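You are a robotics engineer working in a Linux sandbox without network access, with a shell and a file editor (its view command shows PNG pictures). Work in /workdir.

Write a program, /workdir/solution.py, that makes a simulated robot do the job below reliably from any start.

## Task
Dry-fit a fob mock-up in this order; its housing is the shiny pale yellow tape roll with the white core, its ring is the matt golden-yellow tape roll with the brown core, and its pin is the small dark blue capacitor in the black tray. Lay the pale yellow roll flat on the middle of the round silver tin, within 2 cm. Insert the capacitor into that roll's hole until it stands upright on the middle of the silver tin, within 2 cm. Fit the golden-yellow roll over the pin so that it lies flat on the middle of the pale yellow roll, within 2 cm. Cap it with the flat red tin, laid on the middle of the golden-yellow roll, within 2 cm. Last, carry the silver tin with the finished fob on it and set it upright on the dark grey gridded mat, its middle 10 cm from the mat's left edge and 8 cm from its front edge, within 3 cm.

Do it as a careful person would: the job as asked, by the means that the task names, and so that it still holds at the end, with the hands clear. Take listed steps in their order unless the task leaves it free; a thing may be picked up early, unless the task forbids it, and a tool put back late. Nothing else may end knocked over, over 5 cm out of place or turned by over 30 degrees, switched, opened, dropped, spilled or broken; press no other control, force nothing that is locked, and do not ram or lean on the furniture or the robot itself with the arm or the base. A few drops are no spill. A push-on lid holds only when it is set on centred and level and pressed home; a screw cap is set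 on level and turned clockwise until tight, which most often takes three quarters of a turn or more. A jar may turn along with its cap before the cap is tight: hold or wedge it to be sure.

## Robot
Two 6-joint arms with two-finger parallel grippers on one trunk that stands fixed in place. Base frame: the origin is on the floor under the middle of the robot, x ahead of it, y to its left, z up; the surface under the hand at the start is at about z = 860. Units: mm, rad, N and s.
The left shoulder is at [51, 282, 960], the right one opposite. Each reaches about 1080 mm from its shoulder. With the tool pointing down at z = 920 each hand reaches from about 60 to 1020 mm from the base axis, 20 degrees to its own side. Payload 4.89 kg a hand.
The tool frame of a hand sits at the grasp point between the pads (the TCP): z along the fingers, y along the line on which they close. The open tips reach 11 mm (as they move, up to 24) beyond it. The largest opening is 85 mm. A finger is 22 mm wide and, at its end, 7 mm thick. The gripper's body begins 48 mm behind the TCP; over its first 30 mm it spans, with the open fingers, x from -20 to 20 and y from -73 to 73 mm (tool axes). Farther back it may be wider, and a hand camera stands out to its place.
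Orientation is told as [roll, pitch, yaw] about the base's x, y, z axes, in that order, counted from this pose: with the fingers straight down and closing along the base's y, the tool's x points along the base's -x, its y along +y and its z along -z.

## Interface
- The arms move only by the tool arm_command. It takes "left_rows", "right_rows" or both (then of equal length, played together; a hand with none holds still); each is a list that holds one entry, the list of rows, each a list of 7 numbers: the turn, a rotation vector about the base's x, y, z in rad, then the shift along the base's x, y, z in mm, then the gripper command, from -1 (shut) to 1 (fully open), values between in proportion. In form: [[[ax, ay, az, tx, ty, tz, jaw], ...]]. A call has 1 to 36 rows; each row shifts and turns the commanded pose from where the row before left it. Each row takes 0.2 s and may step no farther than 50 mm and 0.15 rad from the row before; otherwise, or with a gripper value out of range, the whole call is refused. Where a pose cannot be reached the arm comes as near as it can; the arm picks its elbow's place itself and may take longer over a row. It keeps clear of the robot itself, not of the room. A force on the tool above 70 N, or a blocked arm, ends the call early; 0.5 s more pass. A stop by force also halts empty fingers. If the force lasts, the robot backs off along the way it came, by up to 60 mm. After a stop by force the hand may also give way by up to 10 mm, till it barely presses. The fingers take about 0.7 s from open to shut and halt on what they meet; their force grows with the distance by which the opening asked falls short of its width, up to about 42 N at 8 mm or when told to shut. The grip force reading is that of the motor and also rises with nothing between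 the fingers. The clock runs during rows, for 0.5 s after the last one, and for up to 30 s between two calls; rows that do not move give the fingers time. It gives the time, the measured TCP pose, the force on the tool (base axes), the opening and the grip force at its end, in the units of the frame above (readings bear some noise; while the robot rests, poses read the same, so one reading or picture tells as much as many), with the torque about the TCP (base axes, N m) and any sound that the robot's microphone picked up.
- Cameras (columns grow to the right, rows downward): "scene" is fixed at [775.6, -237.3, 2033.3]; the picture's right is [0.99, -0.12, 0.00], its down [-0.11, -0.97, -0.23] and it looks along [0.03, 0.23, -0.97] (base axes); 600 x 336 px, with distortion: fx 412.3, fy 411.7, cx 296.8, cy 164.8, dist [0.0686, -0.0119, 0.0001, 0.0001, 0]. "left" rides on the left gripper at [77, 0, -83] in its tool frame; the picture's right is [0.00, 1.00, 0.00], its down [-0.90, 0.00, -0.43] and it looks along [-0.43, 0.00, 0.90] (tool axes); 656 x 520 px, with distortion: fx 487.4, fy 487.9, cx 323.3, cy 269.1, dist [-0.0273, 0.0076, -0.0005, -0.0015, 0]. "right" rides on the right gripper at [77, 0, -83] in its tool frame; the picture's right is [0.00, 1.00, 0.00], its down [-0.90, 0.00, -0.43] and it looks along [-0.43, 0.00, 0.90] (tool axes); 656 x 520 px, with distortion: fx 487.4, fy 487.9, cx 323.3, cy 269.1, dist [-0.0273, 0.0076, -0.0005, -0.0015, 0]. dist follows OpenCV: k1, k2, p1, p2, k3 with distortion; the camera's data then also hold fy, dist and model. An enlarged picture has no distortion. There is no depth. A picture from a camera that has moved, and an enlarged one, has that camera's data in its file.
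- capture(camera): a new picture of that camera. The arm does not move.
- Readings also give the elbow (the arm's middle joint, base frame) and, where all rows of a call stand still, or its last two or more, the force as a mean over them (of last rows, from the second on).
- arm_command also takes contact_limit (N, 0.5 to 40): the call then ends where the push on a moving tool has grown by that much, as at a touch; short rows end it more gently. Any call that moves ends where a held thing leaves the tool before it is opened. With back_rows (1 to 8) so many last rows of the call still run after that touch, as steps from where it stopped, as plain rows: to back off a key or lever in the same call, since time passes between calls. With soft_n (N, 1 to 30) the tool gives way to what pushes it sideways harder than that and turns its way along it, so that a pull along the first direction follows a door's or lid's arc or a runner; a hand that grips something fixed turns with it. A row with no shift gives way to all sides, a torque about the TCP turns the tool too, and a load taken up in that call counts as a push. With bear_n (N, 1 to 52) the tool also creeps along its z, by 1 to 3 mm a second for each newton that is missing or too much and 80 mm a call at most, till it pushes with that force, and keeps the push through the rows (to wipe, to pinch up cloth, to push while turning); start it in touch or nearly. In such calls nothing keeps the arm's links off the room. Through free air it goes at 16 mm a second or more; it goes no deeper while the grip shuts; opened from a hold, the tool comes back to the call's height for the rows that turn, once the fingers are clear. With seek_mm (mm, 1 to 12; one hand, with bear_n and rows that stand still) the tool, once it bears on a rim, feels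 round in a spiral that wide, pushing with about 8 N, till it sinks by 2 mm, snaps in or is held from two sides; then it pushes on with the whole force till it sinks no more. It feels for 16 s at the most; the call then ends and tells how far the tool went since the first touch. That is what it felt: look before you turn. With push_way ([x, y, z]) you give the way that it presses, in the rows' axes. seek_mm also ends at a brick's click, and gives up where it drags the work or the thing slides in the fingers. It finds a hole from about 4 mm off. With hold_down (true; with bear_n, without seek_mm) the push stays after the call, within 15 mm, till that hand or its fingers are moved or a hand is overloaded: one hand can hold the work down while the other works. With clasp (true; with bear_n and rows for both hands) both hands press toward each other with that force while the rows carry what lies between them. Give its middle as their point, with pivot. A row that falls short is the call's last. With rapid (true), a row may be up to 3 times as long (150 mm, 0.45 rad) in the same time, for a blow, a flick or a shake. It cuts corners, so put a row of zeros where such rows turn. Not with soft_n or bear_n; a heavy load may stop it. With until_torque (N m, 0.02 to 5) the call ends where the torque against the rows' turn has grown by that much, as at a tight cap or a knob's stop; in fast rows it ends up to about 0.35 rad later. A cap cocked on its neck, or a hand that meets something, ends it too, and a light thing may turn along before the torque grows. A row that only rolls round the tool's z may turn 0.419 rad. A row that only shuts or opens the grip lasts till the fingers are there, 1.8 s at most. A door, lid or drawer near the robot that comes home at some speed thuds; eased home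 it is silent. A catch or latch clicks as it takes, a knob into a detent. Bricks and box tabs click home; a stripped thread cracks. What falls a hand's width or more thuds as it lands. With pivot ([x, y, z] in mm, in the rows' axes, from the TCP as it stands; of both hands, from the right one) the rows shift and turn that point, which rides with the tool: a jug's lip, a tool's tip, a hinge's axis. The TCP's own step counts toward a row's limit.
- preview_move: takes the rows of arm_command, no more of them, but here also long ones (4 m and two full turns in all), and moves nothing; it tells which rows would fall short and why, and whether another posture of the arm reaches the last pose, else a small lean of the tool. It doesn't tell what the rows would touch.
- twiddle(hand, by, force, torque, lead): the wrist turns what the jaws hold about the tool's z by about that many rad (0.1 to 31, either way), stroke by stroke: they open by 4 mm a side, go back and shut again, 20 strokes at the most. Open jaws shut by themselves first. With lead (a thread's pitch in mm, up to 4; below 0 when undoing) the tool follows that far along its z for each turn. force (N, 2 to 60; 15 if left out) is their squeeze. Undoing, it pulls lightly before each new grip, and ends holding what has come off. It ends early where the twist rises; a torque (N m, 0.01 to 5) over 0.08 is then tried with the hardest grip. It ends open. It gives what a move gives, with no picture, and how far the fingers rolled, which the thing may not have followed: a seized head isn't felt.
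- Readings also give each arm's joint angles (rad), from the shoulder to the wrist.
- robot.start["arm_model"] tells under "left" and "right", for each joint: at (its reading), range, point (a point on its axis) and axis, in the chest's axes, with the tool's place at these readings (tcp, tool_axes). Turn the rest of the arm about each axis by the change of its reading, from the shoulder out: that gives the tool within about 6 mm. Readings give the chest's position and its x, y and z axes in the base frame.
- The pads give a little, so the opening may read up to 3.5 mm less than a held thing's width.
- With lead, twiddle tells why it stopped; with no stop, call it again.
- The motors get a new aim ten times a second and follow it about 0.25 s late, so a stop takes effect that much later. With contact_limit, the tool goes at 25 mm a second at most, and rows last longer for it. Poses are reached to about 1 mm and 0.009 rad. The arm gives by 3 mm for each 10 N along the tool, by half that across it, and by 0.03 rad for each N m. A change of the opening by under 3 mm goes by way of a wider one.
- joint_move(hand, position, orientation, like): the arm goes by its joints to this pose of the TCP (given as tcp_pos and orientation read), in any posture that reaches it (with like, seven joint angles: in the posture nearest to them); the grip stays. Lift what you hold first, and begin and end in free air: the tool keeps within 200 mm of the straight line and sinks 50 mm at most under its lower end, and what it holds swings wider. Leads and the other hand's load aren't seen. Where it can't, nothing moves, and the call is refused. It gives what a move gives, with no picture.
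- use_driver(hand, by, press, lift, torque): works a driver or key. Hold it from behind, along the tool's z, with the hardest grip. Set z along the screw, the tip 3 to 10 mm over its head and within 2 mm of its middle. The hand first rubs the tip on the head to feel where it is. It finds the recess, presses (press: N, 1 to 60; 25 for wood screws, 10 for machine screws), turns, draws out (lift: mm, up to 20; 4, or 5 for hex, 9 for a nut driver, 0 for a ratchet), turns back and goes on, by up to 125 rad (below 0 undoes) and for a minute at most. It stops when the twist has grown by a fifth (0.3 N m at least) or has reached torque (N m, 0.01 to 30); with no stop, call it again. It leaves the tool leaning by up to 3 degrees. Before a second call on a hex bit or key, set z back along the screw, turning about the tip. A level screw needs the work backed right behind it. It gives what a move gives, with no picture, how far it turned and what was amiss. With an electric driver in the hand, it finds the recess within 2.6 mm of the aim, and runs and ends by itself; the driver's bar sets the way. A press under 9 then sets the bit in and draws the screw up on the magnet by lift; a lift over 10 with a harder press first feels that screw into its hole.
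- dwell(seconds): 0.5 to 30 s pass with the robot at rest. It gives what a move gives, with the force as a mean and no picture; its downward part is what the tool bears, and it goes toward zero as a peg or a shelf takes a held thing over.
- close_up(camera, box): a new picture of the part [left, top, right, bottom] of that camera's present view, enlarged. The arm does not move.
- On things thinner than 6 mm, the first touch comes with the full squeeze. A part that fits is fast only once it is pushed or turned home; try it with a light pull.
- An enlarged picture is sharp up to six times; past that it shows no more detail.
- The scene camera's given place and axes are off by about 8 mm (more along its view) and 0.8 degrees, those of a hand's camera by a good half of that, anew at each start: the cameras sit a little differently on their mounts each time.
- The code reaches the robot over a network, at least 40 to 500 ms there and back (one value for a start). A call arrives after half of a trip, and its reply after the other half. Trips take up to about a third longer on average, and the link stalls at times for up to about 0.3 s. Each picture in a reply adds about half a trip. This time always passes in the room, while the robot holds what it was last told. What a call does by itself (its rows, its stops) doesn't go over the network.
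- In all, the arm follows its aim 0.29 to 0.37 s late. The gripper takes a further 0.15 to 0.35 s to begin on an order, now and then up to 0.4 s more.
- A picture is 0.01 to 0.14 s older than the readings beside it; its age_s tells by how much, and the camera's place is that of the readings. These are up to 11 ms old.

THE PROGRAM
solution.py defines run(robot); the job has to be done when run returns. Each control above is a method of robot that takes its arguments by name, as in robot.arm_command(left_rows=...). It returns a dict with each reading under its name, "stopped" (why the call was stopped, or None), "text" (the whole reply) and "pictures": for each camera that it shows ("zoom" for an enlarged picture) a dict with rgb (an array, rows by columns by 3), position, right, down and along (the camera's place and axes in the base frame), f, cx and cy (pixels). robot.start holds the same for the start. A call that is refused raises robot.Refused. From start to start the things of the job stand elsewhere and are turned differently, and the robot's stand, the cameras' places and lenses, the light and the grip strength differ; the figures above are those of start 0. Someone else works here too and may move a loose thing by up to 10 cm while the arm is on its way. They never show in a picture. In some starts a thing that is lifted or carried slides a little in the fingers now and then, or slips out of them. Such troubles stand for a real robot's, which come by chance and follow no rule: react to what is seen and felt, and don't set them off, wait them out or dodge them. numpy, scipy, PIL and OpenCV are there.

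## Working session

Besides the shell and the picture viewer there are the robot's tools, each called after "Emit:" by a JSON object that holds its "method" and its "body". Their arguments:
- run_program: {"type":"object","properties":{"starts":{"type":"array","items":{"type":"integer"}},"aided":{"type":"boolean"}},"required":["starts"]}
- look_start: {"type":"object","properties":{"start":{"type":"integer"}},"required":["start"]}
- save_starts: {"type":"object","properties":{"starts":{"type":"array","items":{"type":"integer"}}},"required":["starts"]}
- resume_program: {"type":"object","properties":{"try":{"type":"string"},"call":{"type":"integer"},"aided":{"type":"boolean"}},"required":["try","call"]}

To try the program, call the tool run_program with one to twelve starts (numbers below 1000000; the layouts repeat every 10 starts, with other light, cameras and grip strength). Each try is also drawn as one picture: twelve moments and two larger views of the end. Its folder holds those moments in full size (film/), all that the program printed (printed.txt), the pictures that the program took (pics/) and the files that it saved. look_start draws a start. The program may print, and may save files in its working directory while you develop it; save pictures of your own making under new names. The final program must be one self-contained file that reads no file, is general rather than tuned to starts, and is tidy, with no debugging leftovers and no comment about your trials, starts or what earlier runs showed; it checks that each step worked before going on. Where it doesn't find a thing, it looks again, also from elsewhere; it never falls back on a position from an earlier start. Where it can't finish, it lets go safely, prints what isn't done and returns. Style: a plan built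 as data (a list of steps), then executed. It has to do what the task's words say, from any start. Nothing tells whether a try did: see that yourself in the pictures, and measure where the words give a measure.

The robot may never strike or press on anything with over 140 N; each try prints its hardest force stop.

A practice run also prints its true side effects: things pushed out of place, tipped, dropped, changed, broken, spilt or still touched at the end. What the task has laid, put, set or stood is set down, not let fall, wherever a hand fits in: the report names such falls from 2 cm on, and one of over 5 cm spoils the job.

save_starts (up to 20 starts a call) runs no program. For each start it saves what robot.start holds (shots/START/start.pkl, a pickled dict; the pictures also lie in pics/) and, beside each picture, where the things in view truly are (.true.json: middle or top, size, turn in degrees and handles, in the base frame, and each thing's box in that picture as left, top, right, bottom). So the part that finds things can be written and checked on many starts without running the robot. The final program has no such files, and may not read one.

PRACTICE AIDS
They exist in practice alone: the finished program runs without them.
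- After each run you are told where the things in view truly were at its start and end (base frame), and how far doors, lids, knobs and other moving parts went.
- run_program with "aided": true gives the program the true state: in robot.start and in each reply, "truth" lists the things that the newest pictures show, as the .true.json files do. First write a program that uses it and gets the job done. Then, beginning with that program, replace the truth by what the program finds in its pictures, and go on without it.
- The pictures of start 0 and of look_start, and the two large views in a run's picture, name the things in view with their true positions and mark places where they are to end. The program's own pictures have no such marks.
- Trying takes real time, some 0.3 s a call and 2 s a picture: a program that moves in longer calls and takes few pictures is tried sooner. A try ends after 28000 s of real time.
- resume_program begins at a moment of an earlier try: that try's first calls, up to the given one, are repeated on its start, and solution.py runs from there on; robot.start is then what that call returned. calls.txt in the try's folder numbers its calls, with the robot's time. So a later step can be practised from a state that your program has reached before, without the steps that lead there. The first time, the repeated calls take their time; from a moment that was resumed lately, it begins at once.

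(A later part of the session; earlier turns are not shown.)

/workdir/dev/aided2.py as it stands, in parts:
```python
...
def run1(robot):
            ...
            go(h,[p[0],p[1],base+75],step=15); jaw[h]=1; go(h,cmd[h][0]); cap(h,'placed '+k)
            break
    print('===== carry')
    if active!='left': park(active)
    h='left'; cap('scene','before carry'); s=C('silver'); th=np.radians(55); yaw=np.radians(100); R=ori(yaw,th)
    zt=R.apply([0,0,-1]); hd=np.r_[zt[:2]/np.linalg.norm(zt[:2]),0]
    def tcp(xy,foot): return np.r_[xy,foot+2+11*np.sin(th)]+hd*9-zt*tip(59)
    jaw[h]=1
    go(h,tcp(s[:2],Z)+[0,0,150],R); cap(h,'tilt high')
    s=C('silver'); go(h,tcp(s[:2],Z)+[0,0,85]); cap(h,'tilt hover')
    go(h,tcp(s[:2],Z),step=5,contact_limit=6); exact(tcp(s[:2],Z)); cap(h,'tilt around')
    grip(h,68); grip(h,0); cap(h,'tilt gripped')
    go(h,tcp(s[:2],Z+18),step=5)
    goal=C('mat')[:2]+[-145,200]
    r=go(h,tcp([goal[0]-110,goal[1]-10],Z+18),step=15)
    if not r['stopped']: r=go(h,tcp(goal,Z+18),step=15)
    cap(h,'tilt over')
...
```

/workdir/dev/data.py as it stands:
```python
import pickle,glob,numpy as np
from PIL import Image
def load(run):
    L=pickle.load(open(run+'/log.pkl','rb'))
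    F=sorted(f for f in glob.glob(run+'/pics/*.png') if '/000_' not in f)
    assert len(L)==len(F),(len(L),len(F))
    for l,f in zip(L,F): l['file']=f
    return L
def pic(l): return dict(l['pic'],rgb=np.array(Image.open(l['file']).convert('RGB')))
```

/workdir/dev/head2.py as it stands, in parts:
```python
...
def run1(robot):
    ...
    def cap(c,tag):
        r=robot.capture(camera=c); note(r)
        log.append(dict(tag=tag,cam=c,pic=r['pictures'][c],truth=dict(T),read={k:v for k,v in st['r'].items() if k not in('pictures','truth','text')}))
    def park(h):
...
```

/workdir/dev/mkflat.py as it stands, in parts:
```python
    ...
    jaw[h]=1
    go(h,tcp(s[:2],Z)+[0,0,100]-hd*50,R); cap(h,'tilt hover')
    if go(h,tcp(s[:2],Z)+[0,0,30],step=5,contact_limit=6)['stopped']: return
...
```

View /tmp/m.png

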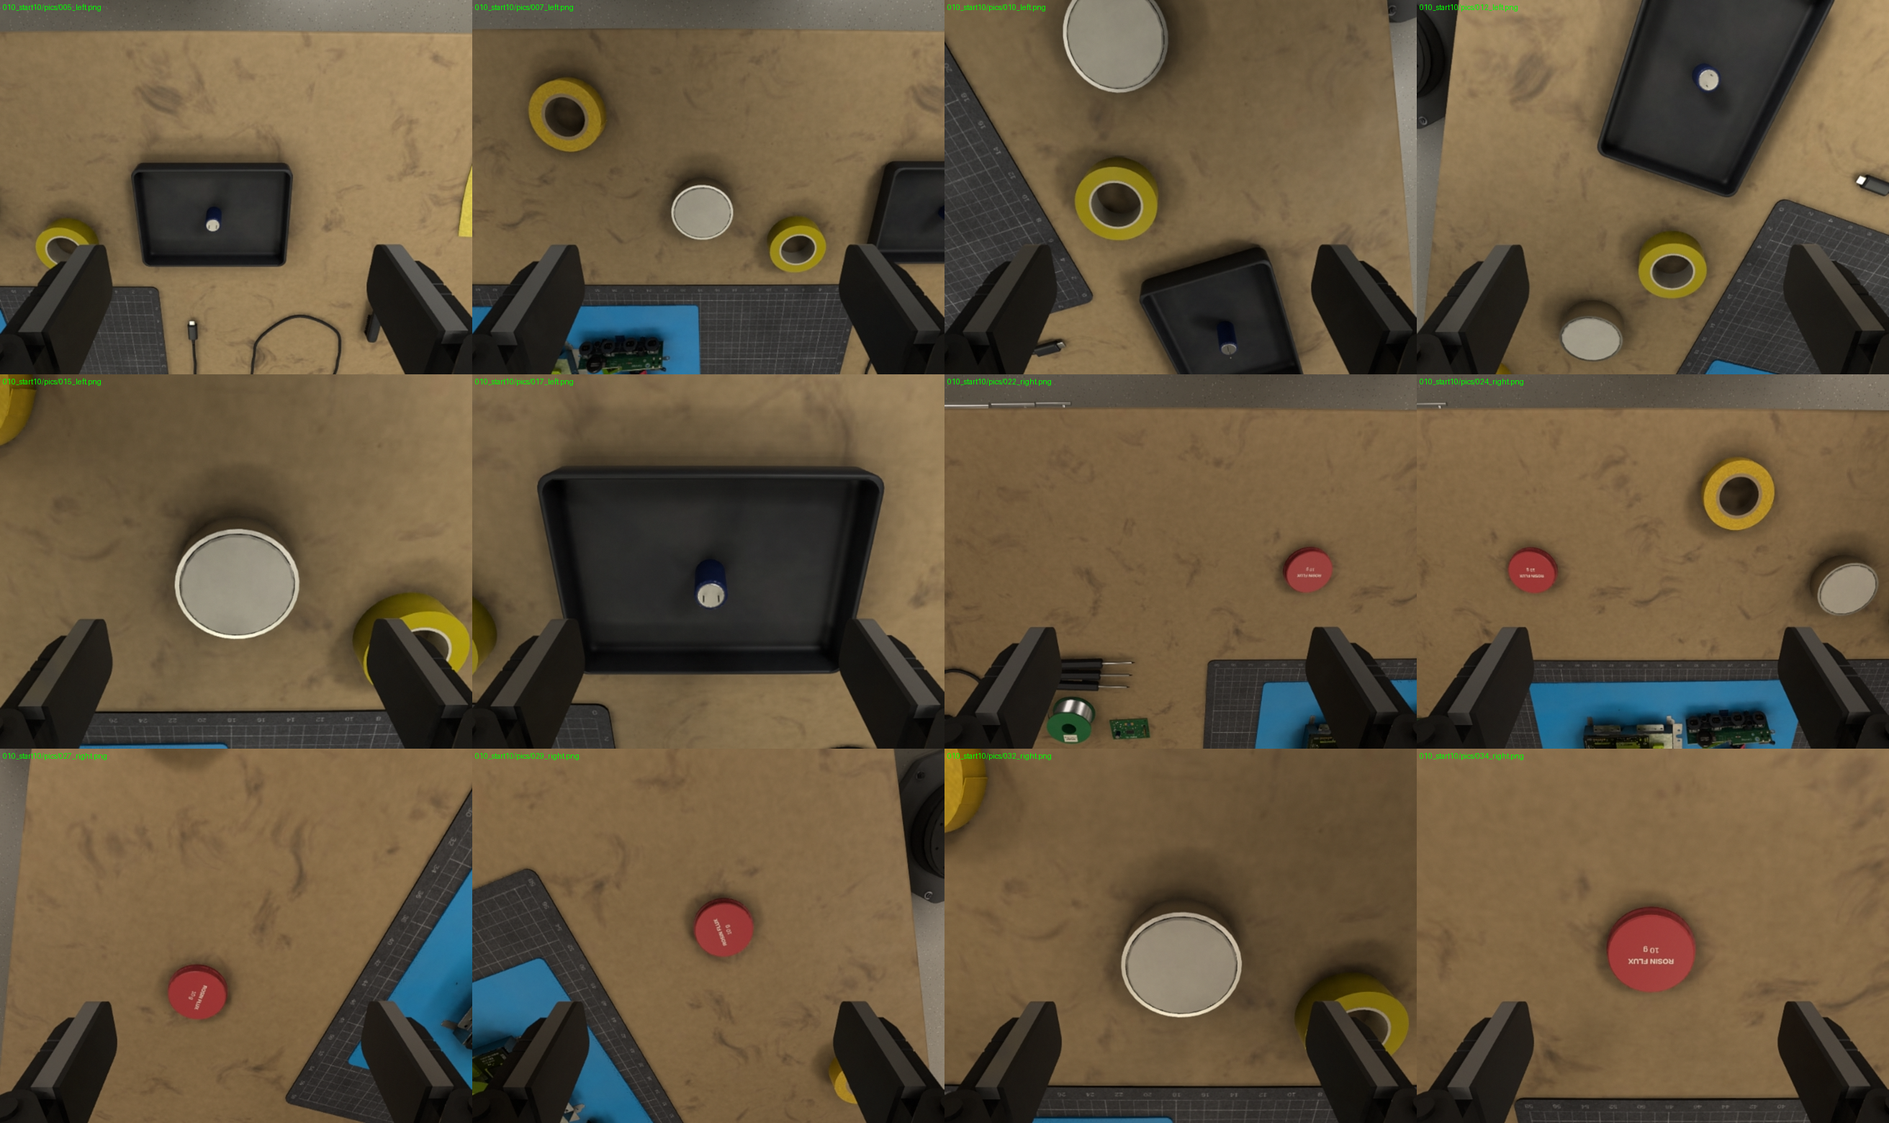

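```bash
mkdir -p /workdir/src && cd /workdir && cat > src/a_view.py <<'EOF'
import itertools

import cv2
import numpy as np
from scipy.optimize import least_squares
from scipy.spatial.transform import Rotation

BENCH = 860.0
TOOL_DOWN = np.diag([-1.0, 1.0, -1.0])


def unit(v):
    return np.asarray(v, float) / max(np.linalg.norm(v), 1e-9)


def tip_reach(width):
    """How far the finger tips stand beyond the TCP at this opening."""
    return np.interp(width, [0, 15, 30, 48, 60, 72, 85], [24.1, 24.2, 23.5, 21.3, 18.9, 15.6, 10.9])


class View:
    """An undistorted picture of a hand camera, with the camera's place."""

    def __init__(self, picture, tcp, turn, width, mount):
        self.K = np.array([[picture["f"], 0, picture["cx"]],
                           [0, picture.get("fy", picture["f"]), picture["cy"]], [0, 0, 1]])
        rgb = np.ascontiguousarray(picture["rgb"], dtype=np.uint8)
        self.size = rgb.shape[1], rgb.shape[0]
        maps = cv2.initUndistortRectifyMap(self.K, np.array(picture.get("dist", [0.0] * 5), float),
                                           None, self.K, self.size, cv2.CV_32FC1)
        self.rgb = cv2.remap(rgb.astype(np.float32), *maps, cv2.INTER_CUBIC,
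                             borderMode=cv2.BORDER_REPLICATE).clip(0, 255)
        self.told_place = np.array(picture["position"], float)
        self.told_axes = Rotation.from_matrix(
            np.array([picture[k] for k in ("right", "down", "along")]).T).as_matrix()
        self.tcp, self.tool, self.width = tcp, turn.as_matrix() @ TOOL_DOWN, width
        self.remount(mount)

    def remount(self, mount):
        """Apply the mount's error: a shift and a turn in the camera's own axes."""
        self.place = self.told_place + self.told_axes @ mount[:3]
        self.axes = self.told_axes @ Rotation.from_rotvec(mount[3:6]).as_matrix()

    def project(self, points):
        p = (np.asarray(points, float) - self.place) @ self.axes @ self.K.T
        return p[..., :2] / np.maximum(p[..., 2:], 1.0)

    def rays(self, pixels):
        pixels = np.asarray(pixels, float)
        ones = np.ones(pixels.shape[:-1] + (1,))
        return np.concatenate([pixels, ones], -1) @ np.linalg.inv(self.K).T @ self.axes.T

    def at_height(self, pixels, z):
        d = self.rays(pixels)
        return self.place + d * (z - self.place[2]) / np.minimum(d[..., 2:], -1e-3)

    def flatten(self, image, z, corner, shape, pitch):
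        """The image as it would lie on the level plane at z: rows along x, columns along y."""
        plane = np.array([[0, pitch, corner[0]], [pitch, 0, corner[1]], [0, 0, z]], float)
        plane[:, 2] -= self.place
        return cv2.warpPerspective(image, self.K @ self.axes.T @ plane, (shape[1], shape[0]),
                                   flags=cv2.INTER_LINEAR | cv2.WARP_INVERSE_MAP)

    def finger_mask(self, margin):
        mask = np.zeros(self.size[::-1], np.uint8)
        tip, half = tip_reach(self.width), self.width / 2
        for side in (1, -1):
            corners = [(x, side * y, z) for x in (-11 - margin, 11 + margin) for y, z in (
                (half - margin, tip + margin), (half + 7 + margin, tip + margin),
                (half + 15 + margin, tip - 15), (half + 26 + margin, tip - 45),
                (half - margin, tip - 40), (half - 8, tip - 60), (half + 30, tip - 70))]
            pixels = self.project(self.tcp + np.array(corners) @ self.tool.T)
            cv2.fillConvexPoly(mask, cv2.convexHull(pixels.round().astype(np.int32)), 1)
        return mask > 0
EOF
cat > dev/lib.py <<'EOF'
import sys,glob,pickle,time,numpy as np,cv2
sys.path.insert(0,'/workdir/dev')
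from data import load,pic
from PIL import Image
for f in sorted(glob.glob('/workdir/src/[a-c]_*.py')): exec(compile(open(f).read(),f,'exec'))
def mkview(l,mount=np.zeros(6)):
    h=l['cam']; r=l['read']
    return View(pic(l),np.array(r[h+'_tcp_pos']),Rotation.from_euler('xyz',r[h+'_orientation']),r[h+'_gripper_width'],mount)
def grid(ims,cols,out='/tmp/m.png',scale=1):
    ims=[np.clip(i,0,255).astype(np.uint8) for i in ims]; ims=[np.dstack([i]*3) if i.ndim==2 else i for i in ims]
    h=max(i.shape[0] for i in ims); w=max(i.shape[1] for i in ims); rows=(len(ims)+cols-1)//cols
    W=np.zeros((h*rows,w*cols,3),np.uint8)
    for k,i in enumerate(ims): W[h*(k//cols):h*(k//cols)+i.shape[0],w*(k%cols):w*(k%cols)+i.shape[1]]=i
    if scale!=1: W=cv2.resize(W,None,fx=scale,fy=scale,interpolation=cv2.INTER_AREA)
    Image.fromarray(W).save(out)
np.set_printoptions(precision=2,suppress=True,linewidth=200)
EOF
cat > /tmp/t.py <<'EOF'
exec(open('/workdir/dev/lib.py').read())
ims=[]
for run,tags in (('runs/005_start1',('hover pale','lifted pale','hover pin','lifted pin')),('runs/005_start3',('over pale','over pin','over gold','over red')),('runs/005_start4',('placed pale','placed pin','placed gold','placed red'))):
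    for l in load(run):
        if l['tag'] in tags:
            v=mkview(l); m=v.finger_mask(1); im=v.rgb.copy()
            c,_=cv2.findContours(m.astype(np.uint8),cv2.RETR_LIST,cv2.CHAIN_APPROX_NONE); cv2.drawContours(im,c,-1,(0,255,0),1); ims.append(im)
grid(ims,4,scale=.7)
EOF
python3 /tmp/t.py
```

```text
(no output)
```

View /tmp/m.png

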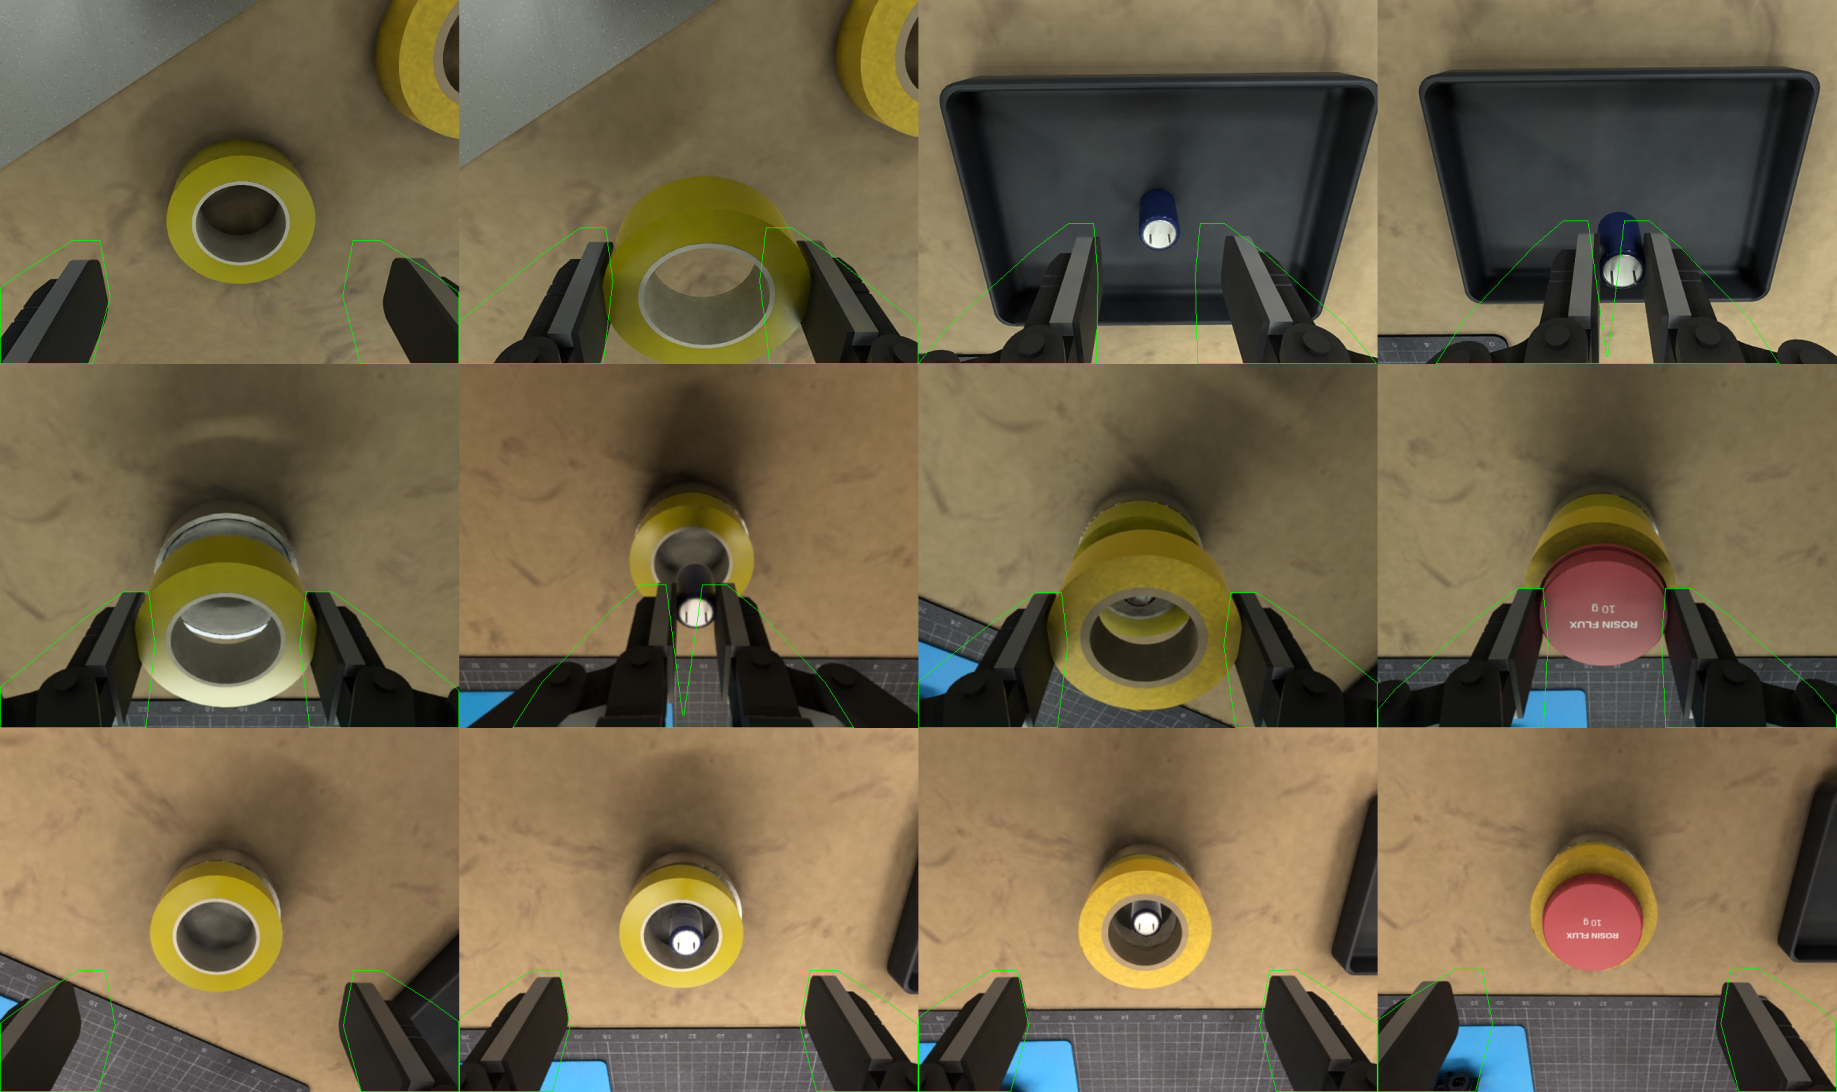

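```bash
cd /workdir && cat > src/b_calib.py <<'EOF'


def chroma(rgb):
    """Log brightness, and log red and blue against green."""
    log = np.log(rgb + 6.0)
    return np.stack([log[..., 1], log[..., 0] - log[..., 1], log[..., 2] - log[..., 1]], -1)


def bench_colour(views):
    """The commonest warm colour of these views, against which all colours are told."""
    c = np.concatenate([chroma(cv2.blur(v.rgb, (7, 7))[::6, ::6]).reshape(-1, 3) for v in views])
    c = c[(c[:, 0] > np.log(45)) & (c[:, 1] - c[:, 2] > 0.2)]
    mode = np.median(c, 0)
    for reach in (0.2, 0.1, 0.06):
        mode = np.median(c[np.hypot(*(c - mode)[:, 1:].T) < reach], 0)
    return mode


def bench_marks(view, bench):
    """The scuffs on the bare bench top, and where the view shows that top."""
    c = chroma(cv2.GaussianBlur(view.rgb, (0, 0), 1.5)) - bench
    bare = (np.hypot(c[..., 1], c[..., 2]) < 0.13) & (c[..., 0] > -0.7) & ~view.finger_mask(8)
    bare = cv2.morphologyEx(bare.astype(np.uint8), cv2.MORPH_CLOSE, np.ones((5, 5)))
    return np.log(view.rgb.mean(2) + 6), cv2.erode(bare, np.ones((13, 13))).astype(np.float32)


def match_marks(views, marks, search):
    """Pixels of two views that show the same spot of the bench: (i, j, pixels in i, pixels in j)."""
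    corner, shape, half = np.array([420.0, -800.0]), (560, 1500), 20
    flats = []
    for view, (grey, bare) in zip(views, marks):
        seen = (view.flatten(bare, BENCH, corner, shape, 1.0) > 0.99).astype(np.float32)
        flat = view.flatten(grey, BENCH, corner, shape, 1.0) * seen
        fine, coarse = (cv2.GaussianBlur(flat, (0, 0), s) / (cv2.GaussianBlur(seen, (0, 0), s) + 1e-6)
                        for s in (1.0, 4.0))
        flats.append(((fine - coarse).clip(-0.08, 0.08) * seen, cv2.blur(seen, (2 * half + 1,) * 2)))
    pairs = []
    for i, j in itertools.combinations(range(len(views)), 2):
        (a, seen_a), (b, seen_b), found, far = flats[i], flats[j], [], half + search
        for r, c in itertools.product(range(far, shape[0] - far, 22), range(far, shape[1] - far, 22)):
            if min(seen_a[r, c], seen_b[r, c]) < 0.97:
                continue
            score = cv2.matchTemplate(b[r - far:r + far + 1, c - far:c + far + 1],
                                      a[r - half:r + half + 1, c - half:c + half + 1], cv2.TM_CCOEFF_NORMED)
            u, v = np.unravel_index(score.argmax(), score.shape)
            if score[u, v] > 0.55 and 0 < min(u, v) and max(u, v) < 2 * search:
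                du, dv = peak_offset(*score[u - 1:u + 2, v]), peak_offset(*score[u, v - 1:v + 2])
                found.append([[r, c, 0], [r + u + du - search, c + v + dv - search, 0]])
        if found:
            points = np.array(found) + [*corner, BENCH]
            pairs.append((i, j, views[i].project(points[:, 0]), views[j].project(points[:, 1])))
    return pairs


def peak_offset(before, peak, after):
    return 0.5 * (after - before) / np.maximum(2 * peak - before - after, 1e-9)


def calibrate(views, bench):
    """How the camera sits on its mount, found from overlapping views of the bench; None if unsure."""
    marks = [bench_marks(v, bench) for v in views]
    spread = np.array([5, 5, 9, 0.01, 0.01, 0.01])

    def misfit(mount):
        for view in views:
            view.remount(mount)
        return np.concatenate([(views[i].at_height(a, BENCH) - views[j].at_height(b, BENCH))[:, :2]
                               for i, j, a, b in pairs])

    mount = np.zeros(6)
    for search, scales in ((42, (8.0, 2.0)), (6, (0.5,))):
        pairs = match_marks(views, marks, search)
        if not pairs:
            return None
        for scale in scales:
            mount = least_squares(lambda m: np.r_[misfit(m).ravel(), scale * 0.3 * m / spread], mount,
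                                  x_scale=spread, loss="cauchy", f_scale=scale).x
        errors = np.linalg.norm(misfit(mount), axis=1)
        DEBUG('calib',search,len(errors),np.median(errors),[(i,j,len(a)) for i,j,a,b in pairs])
    return mount if (errors < 1.0).sum() >= 40 and np.median(errors) < 1.0 else None
EOF
cat >> dev/lib.py <<'EOF'
def DEBUG(*a): pass
EOF
cat > /tmp/t.py <<'EOF'
exec(open('/workdir/dev/lib.py').read())
DEBUG=print
M={}
for run in sorted(glob.glob('runs/010_*')):
    L=load(run)
    for h in ('left','right'):
        V=[mkview(l) for l in L if l['cam']==h and l['tag']=='survey']
        t=time.time(); b=bench_colour(V); m=calibrate(V,b); M[run,h]=(m,b)
        print(run,h,b,None if m is None else (m[:3],np.degrees(m[3:])),round(time.time()-t,2))
pickle.dump(M,open('/tmp/M010.pkl','wb'))
EOF
python3 /tmp/t.py
```

```text
calib 42 138 0.14242659949372743 [(0, 1, 28), (0, 2, 18), (0, 3, 26), (1, 2, 28), (1, 3, 18), (2, 3, 20)]
calib 6 157 0.13710489182363733 [(0, 1, 28), (0, 2, 23), (0, 3, 33), (1, 2, 31), (1, 3, 22), (2, 3, 20)]
runs/010_start10 left [ 4.72  0.17 -0.33] (array([-3.5 ,  5.18,  3.11]), array([-0.02,  0.4 ,  0.05])) 0.35
calib 42 267 0.11042848655399909 [(0, 1, 29), (0, 2, 31), (0, 3, 50), (1, 2, 50), (1, 3, 52), (2, 3, 55)]
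calib 6 275 0.07311482451937623 [(0, 1, 34), (0, 2, 28), (0, 3, 46), (1, 2, 56), (1, 3, 58), (2, 3, 53)]
runs/010_start10 right [ 4.67  0.21 -0.37] (array([-2.78,  1.2 , -1.11]), array([-0.24,  0.2 , -0.03])) 0.38
calib 42 137 0.14300448557017487 [(0, 1, 23), (0, 2, 25), (0, 3, 30), (1, 2, 23), (1, 3, 14), (2, 3, 22)]
calib 6 132 0.10532089360027952 [(0, 1, 23), (0, 2, 20), (0, 3, 28), (1, 2, 22), (1, 3, 17), (2, 3, 22)]
runs/010_start11 left [ 4.93  0.17 -0.34] (array([-0.91,  2.34,  3.66]), array([ 0.21, -0.41,  0.37])) 0.34
calib 42 210 0.12025901853125467 [(0, 1, 32), (0, 2, 22), (0, 3, 39), (1, 2, 41), (1, 3, 43), (2, 3, 33)]
calib 6 223 0.10363466381245737 [(0, 1, 30), (0, 2, 24), (0, 3, 41), (1, 2, 42), (1, 3, 46), (2, 3, 40)]
runs/010_start11 right [ 4.83  0.12 -0.32] (array([-0.81,  0.56, -6.07]), array([-0.45, -0.19, -0.52])) 0.37
calib 42 123 0.17778251965969724 [(0, 1, 18), (0, 2, 11), (0, 3, 20), (1, 2, 27), (1, 3, 25), (2, 3, 22)]
calib 6 128 0.1327245443059926 [(0, 1, 24), (0, 2, 10), (0, 3, 22), (1, 2, 26), (1, 3, 25), (2, 3, 21)]
runs/010_start12 left [ 4.77  0.13 -0.28] (array([-3.13,  1.9 , -2.89]), array([ 0.18, -0.37,  0.02])) 0.36
calib 42 211 0.1445070823269994 [(0, 1, 19), (0, 2, 27), (0, 3, 48), (1, 2, 33), (1, 3, 42), (2, 3, 42)]
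calib 6 205 0.09837898930218786 [(0, 1, 26), (0, 2, 25), (0, 3, 44), (1, 2, 30), (1, 3, 42), (2, 3, 38)]
runs/010_start12 right [ 4.85  0.14 -0.3 ] (array([-1.46, -2.48, -2.13]), array([-0.25, -0.34, -0.18])) 0.38
calib 42 129 0.1275872239226963 [(0, 1, 12), (0, 2, 9), (0, 3, 21), (1, 2, 29), (1, 3, 29), (2, 3, 29)]
calib 6 140 0.1451833398997054 [(0, 1, 15), (0, 2, 12), (0, 3, 29), (1, 2, 30), (1, 3, 29), (2, 3, 25)]
runs/010_start13 left [ 4.92  0.16 -0.3 ] (array([-1.98,  0.91, -0.79]), array([-0.26, -0.25, -0.21])) 0.34
calib 42 291 0.12121014837941665 [(0, 1, 34), (0, 2, 24), (0, 3, 42), (1, 2, 65), (1, 3, 66), (2, 3, 60)]
calib 6 253 0.075789620805267 [(0, 1, 32), (0, 2, 18), (0, 3, 37), (1, 2, 57), (1, 3, 58), (2, 3, 51)]
runs/010_start13 right [ 4.88  0.2  -0.32] (array([-2.5 , -0.65,  9.21]), array([0.03, 0.36, 0.57])) 0.38
calib 42 114 0.15059565317955528 [(0, 1, 20), (0, 2, 14), (0, 3, 26), (1, 2, 30), (1, 3, 15), (2, 3, 9)]
calib 6 134 0.08656591345187654 [(0, 1, 21), (0, 2, 17), (0, 3, 29), (1, 2, 35), (1, 3, 18), (2, 3, 14)]
runs/010_start14 left [ 4.69  0.16 -0.25] (array([ 3.31, -0.82, -3.65]), array([-0.12,  0.02,  0.04])) 0.35
calib 42 230 0.10253576392341449 [(0, 1, 30), (0, 2, 26), (0, 3, 39), (1, 2, 46), (1, 3, 50), (2, 3, 39)]
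calib 6 221 0.06952847295763122 [(0, 1, 33), (0, 2, 24), (0, 3, 40), (1, 2, 44), (1, 3, 46), (2, 3, 34)]
runs/010_start14 right [ 4.71  0.1  -0.22] (array([-1.21, -4.03, -6.86]), array([ 0.23,  0.18, -0.14])) 0.38
calib 42 156 0.13371010780744252 [(0, 1, 28), (0, 2, 17), (0, 3, 27), (1, 2, 25), (1, 3, 34), (2, 3, 25)]
calib 6 162 0.10477582629082713 [(0, 1, 28), (0, 2, 15), (0, 3, 29), (1, 2, 24), (1, 3, 37), (2, 3, 29)]
runs/010_start15 left [ 4.77  0.15 -0.32] (array([2.53, 8.04, 9.23]), array([-0.37,  0.3 ,  0.27])) 0.37
calib 42 194 0.12135786753693273 [(0, 1, 21), (0, 2, 23), (0, 3, 35), (1, 2, 37), (1, 3, 40), (2, 3, 38)]
calib 6 200 0.10313368138484788 [(0, 1, 20), (0, 2, 24), (0, 3, 36), (1, 2, 39), (1, 3, 38), (2, 3, 43)]
runs/010_start15 right [ 4.73  0.18 -0.35] (array([ 2.9 ,  4.8 , -5.93]), array([ 0.02, -0.49,  0.08])) 0.33
calib 42 133 0.18456923610522608 [(0, 1, 23), (0, 2, 15), (0, 3, 27), (1, 2, 25), (1, 3, 22), (2, 3, 21)]
calib 6 145 0.17427156323411286 [(0, 1, 24), (0, 2, 19), (0, 3, 29), (1, 2, 28), (1, 3, 22), (2, 3, 23)]
runs/010_start16 left [ 5.05  0.21 -0.32] (array([2.21, 0.63, 1.02]), array([-0.41,  0.3 ,  0.32])) 0.36
calib 42 205 0.1447671842703368 [(0, 1, 26), (0, 2, 25), (0, 3, 48), (1, 2, 30), (1, 3, 41), (2, 3, 35)]
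calib 6 201 0.13568715897385467 [(0, 1, 29), (0, 2, 21), (0, 3, 48), (1, 2, 29), (1, 3, 40), (2, 3, 34)]
runs/010_start16 right [ 4.97  0.24 -0.36] (array([ 2.16, -3.5 , -2.34]), array([ 0.09,  0.04, -0.21])) 0.38
calib 42 141 0.11863754952682339 [(0, 1, 21), (0, 2, 15), (0, 3, 23), (1, 2, 33), (1, 3, 25), (2, 3, 24)]
calib 6 142 0.0738329845058607 [(0, 1, 18), (0, 2, 14), (0, 3, 27), (1, 2, 36), (1, 3, 25), (2, 3, 22)]
runs/010_start19 left [ 4.99  0.14 -0.33] (array([-1.59, -0.91,  2.22]), array([-0.04,  0.13,  0.04])) 0.36
calib 42 186 0.19435113439468413 [(0, 1, 21), (0, 2, 16), (0, 3, 33), (1, 2, 30), (1, 3, 49), (2, 3, 37)]
calib 6 223 0.15859297545836976 [(0, 1, 29), (0, 2, 22), (0, 3, 38), (1, 2, 37), (1, 3, 47), (2, 3, 50)]
runs/010_start19 right [ 5.04  0.12 -0.29] (array([  2.17,  -0.67, -10.06]), array([-0.07, -0.01, -0.05])) 0.38
```

```bash
cd /workdir && cat >> dev/lib.py <<'EOF'
def sample(img,px):
    px=np.asarray(px,np.float32); s=px.shape[:-1]; p=px.reshape(1,-1,2)
    o=cv2.remap(img,p[...,0],p[...,1],cv2.INTER_LINEAR,borderValue=(np.nan,)*4)
    return o.reshape(s+o.shape[2:])
EOF
cat > /tmp/t.py <<'EOF'
exec(open('/workdir/dev/lib.py').read())
M=pickle.load(open('/tmp/M010.pkl','rb'))
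S={}
a=np.linspace(0,2*np.pi,40,endpoint=False); U=np.c_[np.cos(a),np.sin(a),0*a]
for run in sorted(glob.glob('runs/010_*')):
    for l in load(run):
        if l['cam']=='scene': continue
        m,b=M[run,l['cam']]; v=mkview(l,m); c=(chroma(cv2.GaussianBlur(v.rgb,(0,0),.8))-b).astype(np.float32); c[v.finger_mask(2)]=np.nan
        T=l['truth']
        def add(n,p):
            s=sample(c,v.project(p)); s=s[np.isfinite(s).all(1)]; S.setdefault(n,[]).append(s)
        for k,H,R in (('pale',20,29),('gold',19,31),('silver',23,30),('red',10,23),('pin',29,7.5)):
            top=np.r_[T[k]['centre'][:2],860+H]
            d=unit(np.r_[(v.place-top)[:2],0]); vis=U[(U@(v.place-top))>R+40]
            add(k+' top',top+U*R*.82)
            if len(vis): add(k+' side',top+vis*R-[0,0,H/2.2])
            if k in('pale','gold'): add(k+' core',top+U*18.4); add(k+' hole',top+U*12)
            if k=='silver': add('silver rim',top+U*29); add('bench',top+U*50-[0,0,H])
            if k=='pin': add('tray',top+U*40-[0,0,H-4])
        add('mat',np.array(T['mat']['centre'])+[-160,220,1]+U*45)
import matplotlib; matplotlib.use('Agg'); import matplotlib.pyplot as plt
f,ax=plt.subplots(1,2,figsize=(17,8))
for i,(n,s) in enumerate(S.items()):
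    med=np.array([np.median(x,0) for x in s if len(x)>8]); s=np.concatenate(s)
    print(f'{n:12}',len(s),np.percentile(s,3,0),np.median(s,0),np.percentile(s,97,0),'| view medians',med.min(0),med.max(0))
    s=s[::max(1,len(s)//500)]
    ax[0].plot(s[:,1],s[:,2],'.',ms=3,label=n,color=plt.cm.tab20(i)); ax[1].plot(s[:,0],s[:,2],'.',ms=3,color=plt.cm.tab20(i))
ax[0].legend(markerscale=4); ax[0].grid(); ax[1].grid(); plt.tight_layout(); plt.savefig('/tmp/m.png',dpi=90)
EOF
python3 /tmp/t.py
```

```text
Traceback (most recent call last):
  File "/tmp/t.py", line 21, in <module>
    import matplotlib; matplotlib.use('Agg'); import matplotlib.pyplot as plt
    ^^^^^^^^^^^^^^^^^
ModuleNotFoundError: No module named 'matplotlib'
```

View /tmp/m.png

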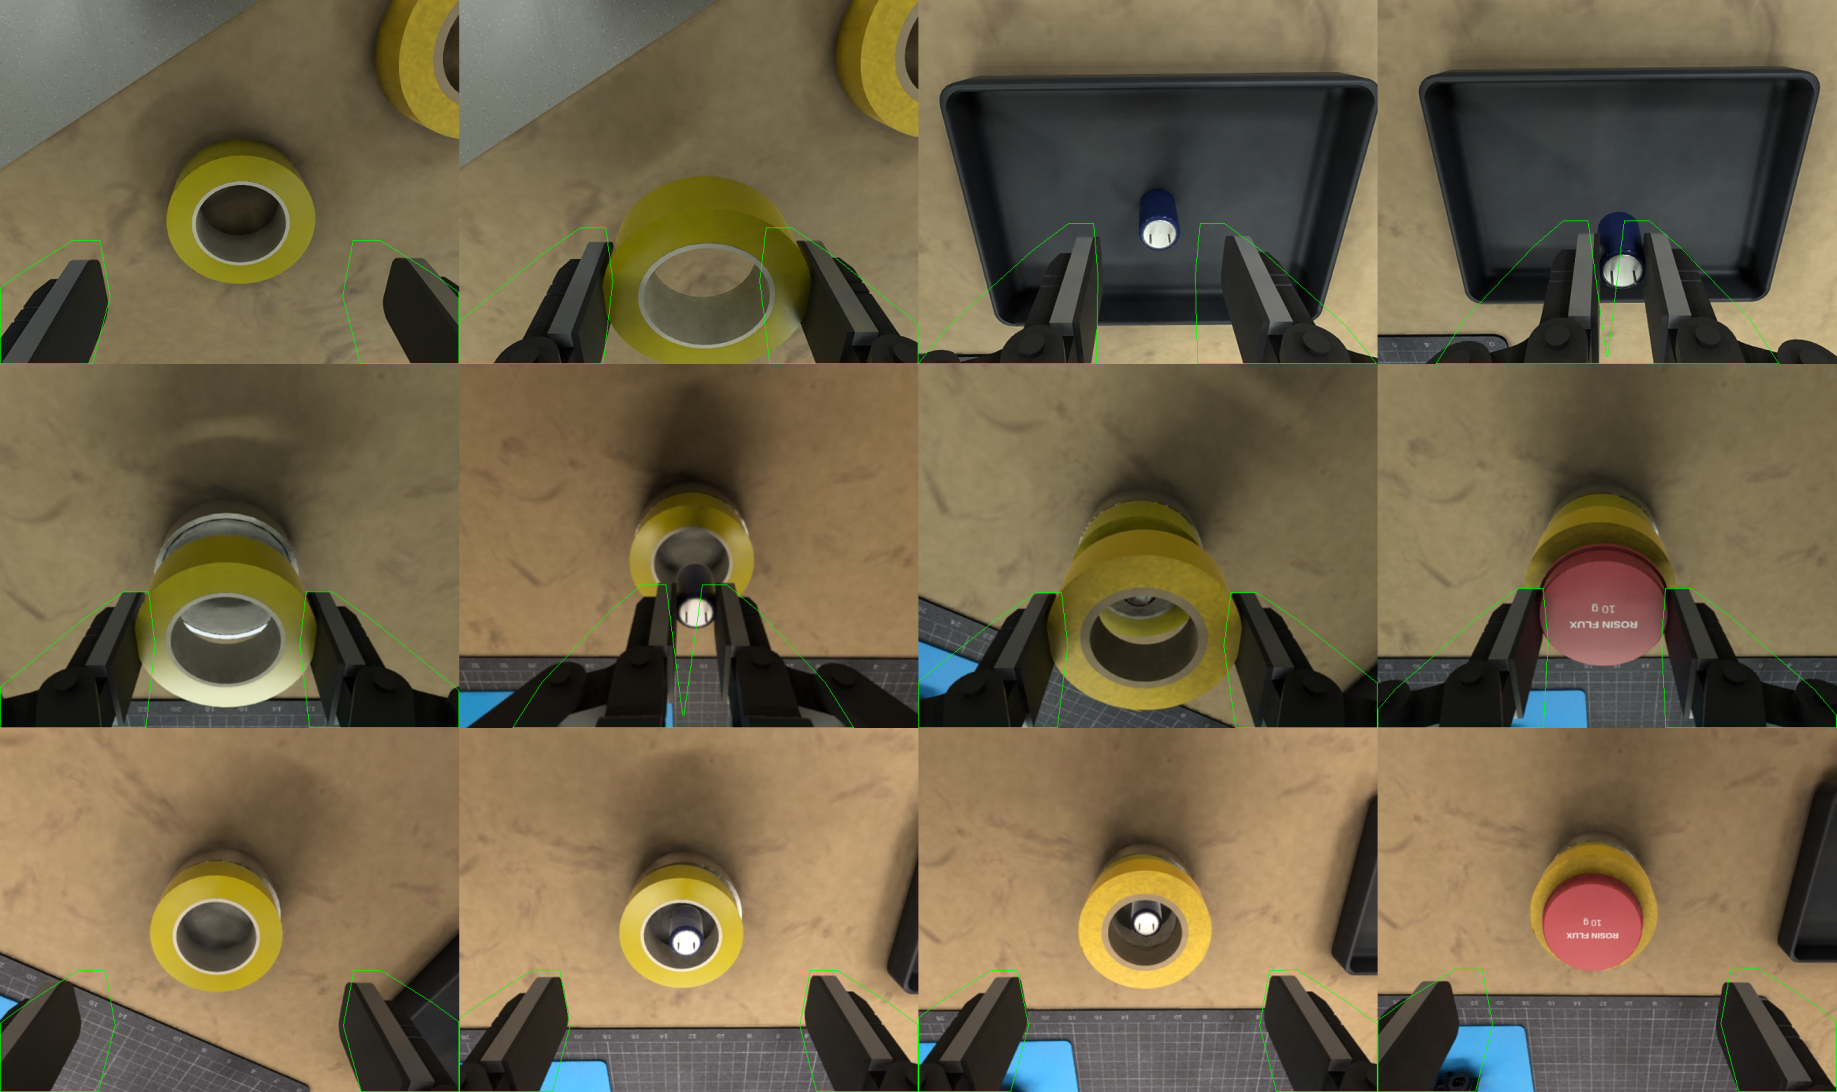

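```bash
cd /workdir && cat > /tmp/c.py <<'EOF'
exec(open('/workdir/dev/lib.py').read())
M=pickle.load(open('/tmp/M010.pkl','rb'))
for run in sorted(glob.glob('runs/005_*')+glob.glob('runs/003_*')):
    try: L=load(run)
    except Exception as e: print(run,repr(e)); continue
    st=pickle.load(open('shots/%s/start.pkl'%run.split('start')[1],'rb'))
    for h in ('left','right'):
        ls=[l for l in L if l['cam']==h and l['tag'].split()[0] in('high','placed') or l['cam']==h and l['tag'] in('tilt high','tilt hover')]
        V=[mkview(l) for l in ls]
        V.append(View(st['pictures'][h],np.array(st[h+'_tcp_pos']),Rotation.from_euler('xyz',st[h+'_orientation']),85,np.zeros(6)))
        b=bench_colour(V); m=calibrate(V,b); M[run,h]=(m,b)
        print(run,h,b,None if m is None else (m[:3],np.degrees(m[3:])),sorted({round(l['read'][h+'_orientation'][2],1) for l in ls}))
pickle.dump(M,open('dev/M.pkl','wb'))
EOF
python3 /tmp/c.py
python3 - <<'EOF'
s=open('/tmp/t.py').read()
s=s[:s.index('import matplotlib')]+'''
W=np.full((800,1500,3),255,np.uint8); rng=np.random.default_rng(3)
for i,(n,s) in enumerate(S.items()):
    med=np.array([np.median(x,0) for x in s if len(x)>8]); s=np.concatenate(s)
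    print(f'{n:12}',np.percentile(s,3,0),np.median(s,0),np.percentile(s,97,0),'| view medians',med.min(0),med.max(0))
'''
open('/tmp/t.py','w').write(s)
EOF
python3 /tmp/t.py
```

```text
runs/003_start0 left [ 4.72  0.23 -0.33] (array([ -0.71,  -2.24, -11.85]), array([0.26, 0.15, 0.22])) [0.0, 1.7]
runs/003_start0 right [ 4.94  0.2  -0.3 ] None [0.0]
runs/003_start7 left [ 4.76  0.21 -0.33] (array([ 0.3 , -4.03, -9.89]), array([-0.18, -0.65, -0.33])) [0.0, 1.7]
runs/003_start7 right [ 4.74  0.17 -0.31] (array([-3.26, -7.71, -3.74]), array([-0.09, -0.15,  0.4 ])) [0.0]
runs/005_start0 left [ 4.74  0.23 -0.33] (array([ -0.68,  -2.24, -11.42]), array([0.24, 0.1 , 0.08])) [0.0, 1.7]
runs/005_start0 right [ 4.9  0.2 -0.3] None [0.0]
runs/005_start1 left [ 4.84  0.1  -0.29] (array([-6.41,  0.24, 14.55]), array([-0.05,  0.12,  0.19])) [-0.5, -0.0, 1.7]
runs/005_start1 right [ 4.96  0.19 -0.33] None [0.0]
runs/005_start2 left [ 4.67  0.16 -0.31] (array([-1.76,  0.7 , -4.31]), array([ 0.06,  0.8 , -0.06])) [-1.0, 0.0, 1.7]
runs/005_start2 right [ 4.63  0.19 -0.32] None [-0.5, -0.0]
runs/005_start3 left [ 4.79  0.19 -0.36] (array([-3.42,  5.02, -2.04]), array([ 0.41, -0.07, -0.16])) [0.0, 1.7]
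runs/005_start3 right [ 4.85  0.1  -0.3 ] (array([1.03, 3.26, 3.33]), array([-0.19, -0.23,  0.22])) [0.0, 0.5]
runs/005_start4 left [ 5.08  0.19 -0.31] (array([ 0.15,  1.01, -2.71]), array([ 0.31, -0.09,  0.32])) [0.0, 1.8]
runs/005_start4 right [ 4.98  0.18 -0.31] (array([5.75, 0.62, 8.32]), array([-0.09, -0.03, -0.4 ])) [0.0, 0.5]
runs/005_start5 left [ 4.73  0.12 -0.29] (array([ 4.56,  4.57, -1.57]), array([-0.21, -0.36, -0.02])) [0.0, 1.7]
runs/005_start5 right [ 4.68  0.19 -0.34] (array([ 0.08, -1.89,  6.53]), array([-0.33,  0.13,  0.07])) [0.0]
runs/005_start6 left [ 4.67  0.15 -0.3 ] (array([ 1.65, -2.17,  3.82]), array([-0.28,  0.09,  0.03])) [0.0, 1.7]
runs/005_start6 right [ 4.69  0.17 -0.29] (array([ 0.13, -0.81,  5.42]), array([-0.2 ,  0.09,  0.32])) [0.0]
runs/005_start8 left [ 4.96  0.17 -0.31] (array([-0.65,  4.16, -4.79]), array([-0.06, -0.03,  0.01])) [0.0, 1.7]
runs/005_start8 right [ 4.91  0.18 -0.31] (array([ 4.1 , -3.66, -4.35]), array([-0.15, -0.5 , -0.19])) [-0.5, 0.0]
pale top     [ 0.01 -0.09 -1.95] [ 0.21 -0.06 -1.27] [ 0.42 -0.05 -0.34] | view medians [-0.05 -0.08 -1.8 ] [ 0.37 -0.05 -0.36]
pale side    [-0.8  -0.03 -1.8 ] [-0.52 -0.01 -1.24] [-0.18  0.02 -0.48] | view medians [-0.79 -0.02 -1.65] [-0.21  0.01 -0.91]
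pale core    [ 0.07 -0.16 -0.27] [ 0.31 -0.1   0.05] [ 0.44 -0.08  0.16] | view medians [ 0.15 -0.15 -0.22] [ 0.43 -0.08  0.14]
pale hole    [-1.4  -0.11 -0.1 ] [-0.91 -0.03  0.02] [-0.39  0.03  0.15] | view medians [-1.24 -0.1  -0.08] [-0.49  0.02  0.14]
gold top     [ 0.06  0.01 -1.02] [ 0.25  0.03 -0.89] [ 0.38  0.04 -0.74] | view medians [ 0.06  0.01 -1.05] [ 0.38  0.04 -0.78]
gold side    [-0.52  0.05 -1.48] [-0.27  0.07 -1.1 ] [ 0.04  0.09 -0.51] | view medians [-0.5   0.06 -1.43] [-0.    0.08 -0.79]
gold core    [-0.16 -0.04 -0.04] [ 0.08 -0.03  0.04] [ 0.2  -0.01  0.07] | view medians [-0.12 -0.04 -0.06] [ 0.22 -0.02  0.06]
gold hole    [-1.47 -0.02 -0.08] [-1.01  0.01  0.01] [-0.65  0.05  0.06] | view medians [-1.24 -0.01 -0.04] [-0.71  0.03  0.03]
silver top   [ 0.19 -0.16  0.2 ] [ 0.35 -0.13  0.22] [ 0.49 -0.12  0.23] | view medians [ 0.17 -0.2   0.2 ] [ 0.5  -0.13  0.23]
silver side  [-1.08 -0.01 -0.07] [-0.73  0.01 -0.03] [-0.44  0.04  0.03] | view medians [-1.21  0.   -0.07] [-0.55  0.03  0.02]
silver rim   [-0.37 -0.2   0.07] [ 0.29 -0.13  0.22] [ 0.67 -0.04  0.32] | view medians [-0.32 -0.23  0.12] [ 0.64 -0.08  0.34]
bench        [-0.42 -0.04 -0.02] [-0.15  0.    0.  ] [0.1  0.02 0.08] | view medians [-0.38 -0.01 -0.02] [0.06 0.01 0.02]
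red top      [-0.68  0.5   0.3 ] [-0.51  0.71  0.33] [-0.24  0.79  0.35] | view medians [-0.7   0.47  0.31] [-0.2   0.8   0.34]
red side     [-1.5   0.64  0.22] [-1.16  0.78  0.27] [-0.81  0.86  0.32] | view medians [-1.44  0.75  0.25] [-0.97  0.85  0.31]
pin top      [-0.8  -0.25  0.24] [-0.07 -0.16  0.34] [ 0.53 -0.13  0.62] | view medians [-0.46 -0.2   0.3 ] [ 0.21 -0.15  0.42]
pin side     [-2.06 -0.54  0.6 ] [-1.76 -0.44  0.92] [-1.31 -0.25  1.03] | view medians [-2.05 -0.51  0.79] [-1.58 -0.31  1.01]
tray         [-1.13 -0.18  0.27] [-0.84 -0.16  0.3 ] [-0.58 -0.13  0.34] | view medians [-1.1  -0.17  0.28] [-0.61 -0.15  0.33]
mat          [-0.74 -0.16  0.3 ] [-0.49 -0.15  0.31] [-0.22 -0.13  0.33] | view medians [-0.77 -0.16  0.3 ] [-0.26 -0.14  0.33]
```

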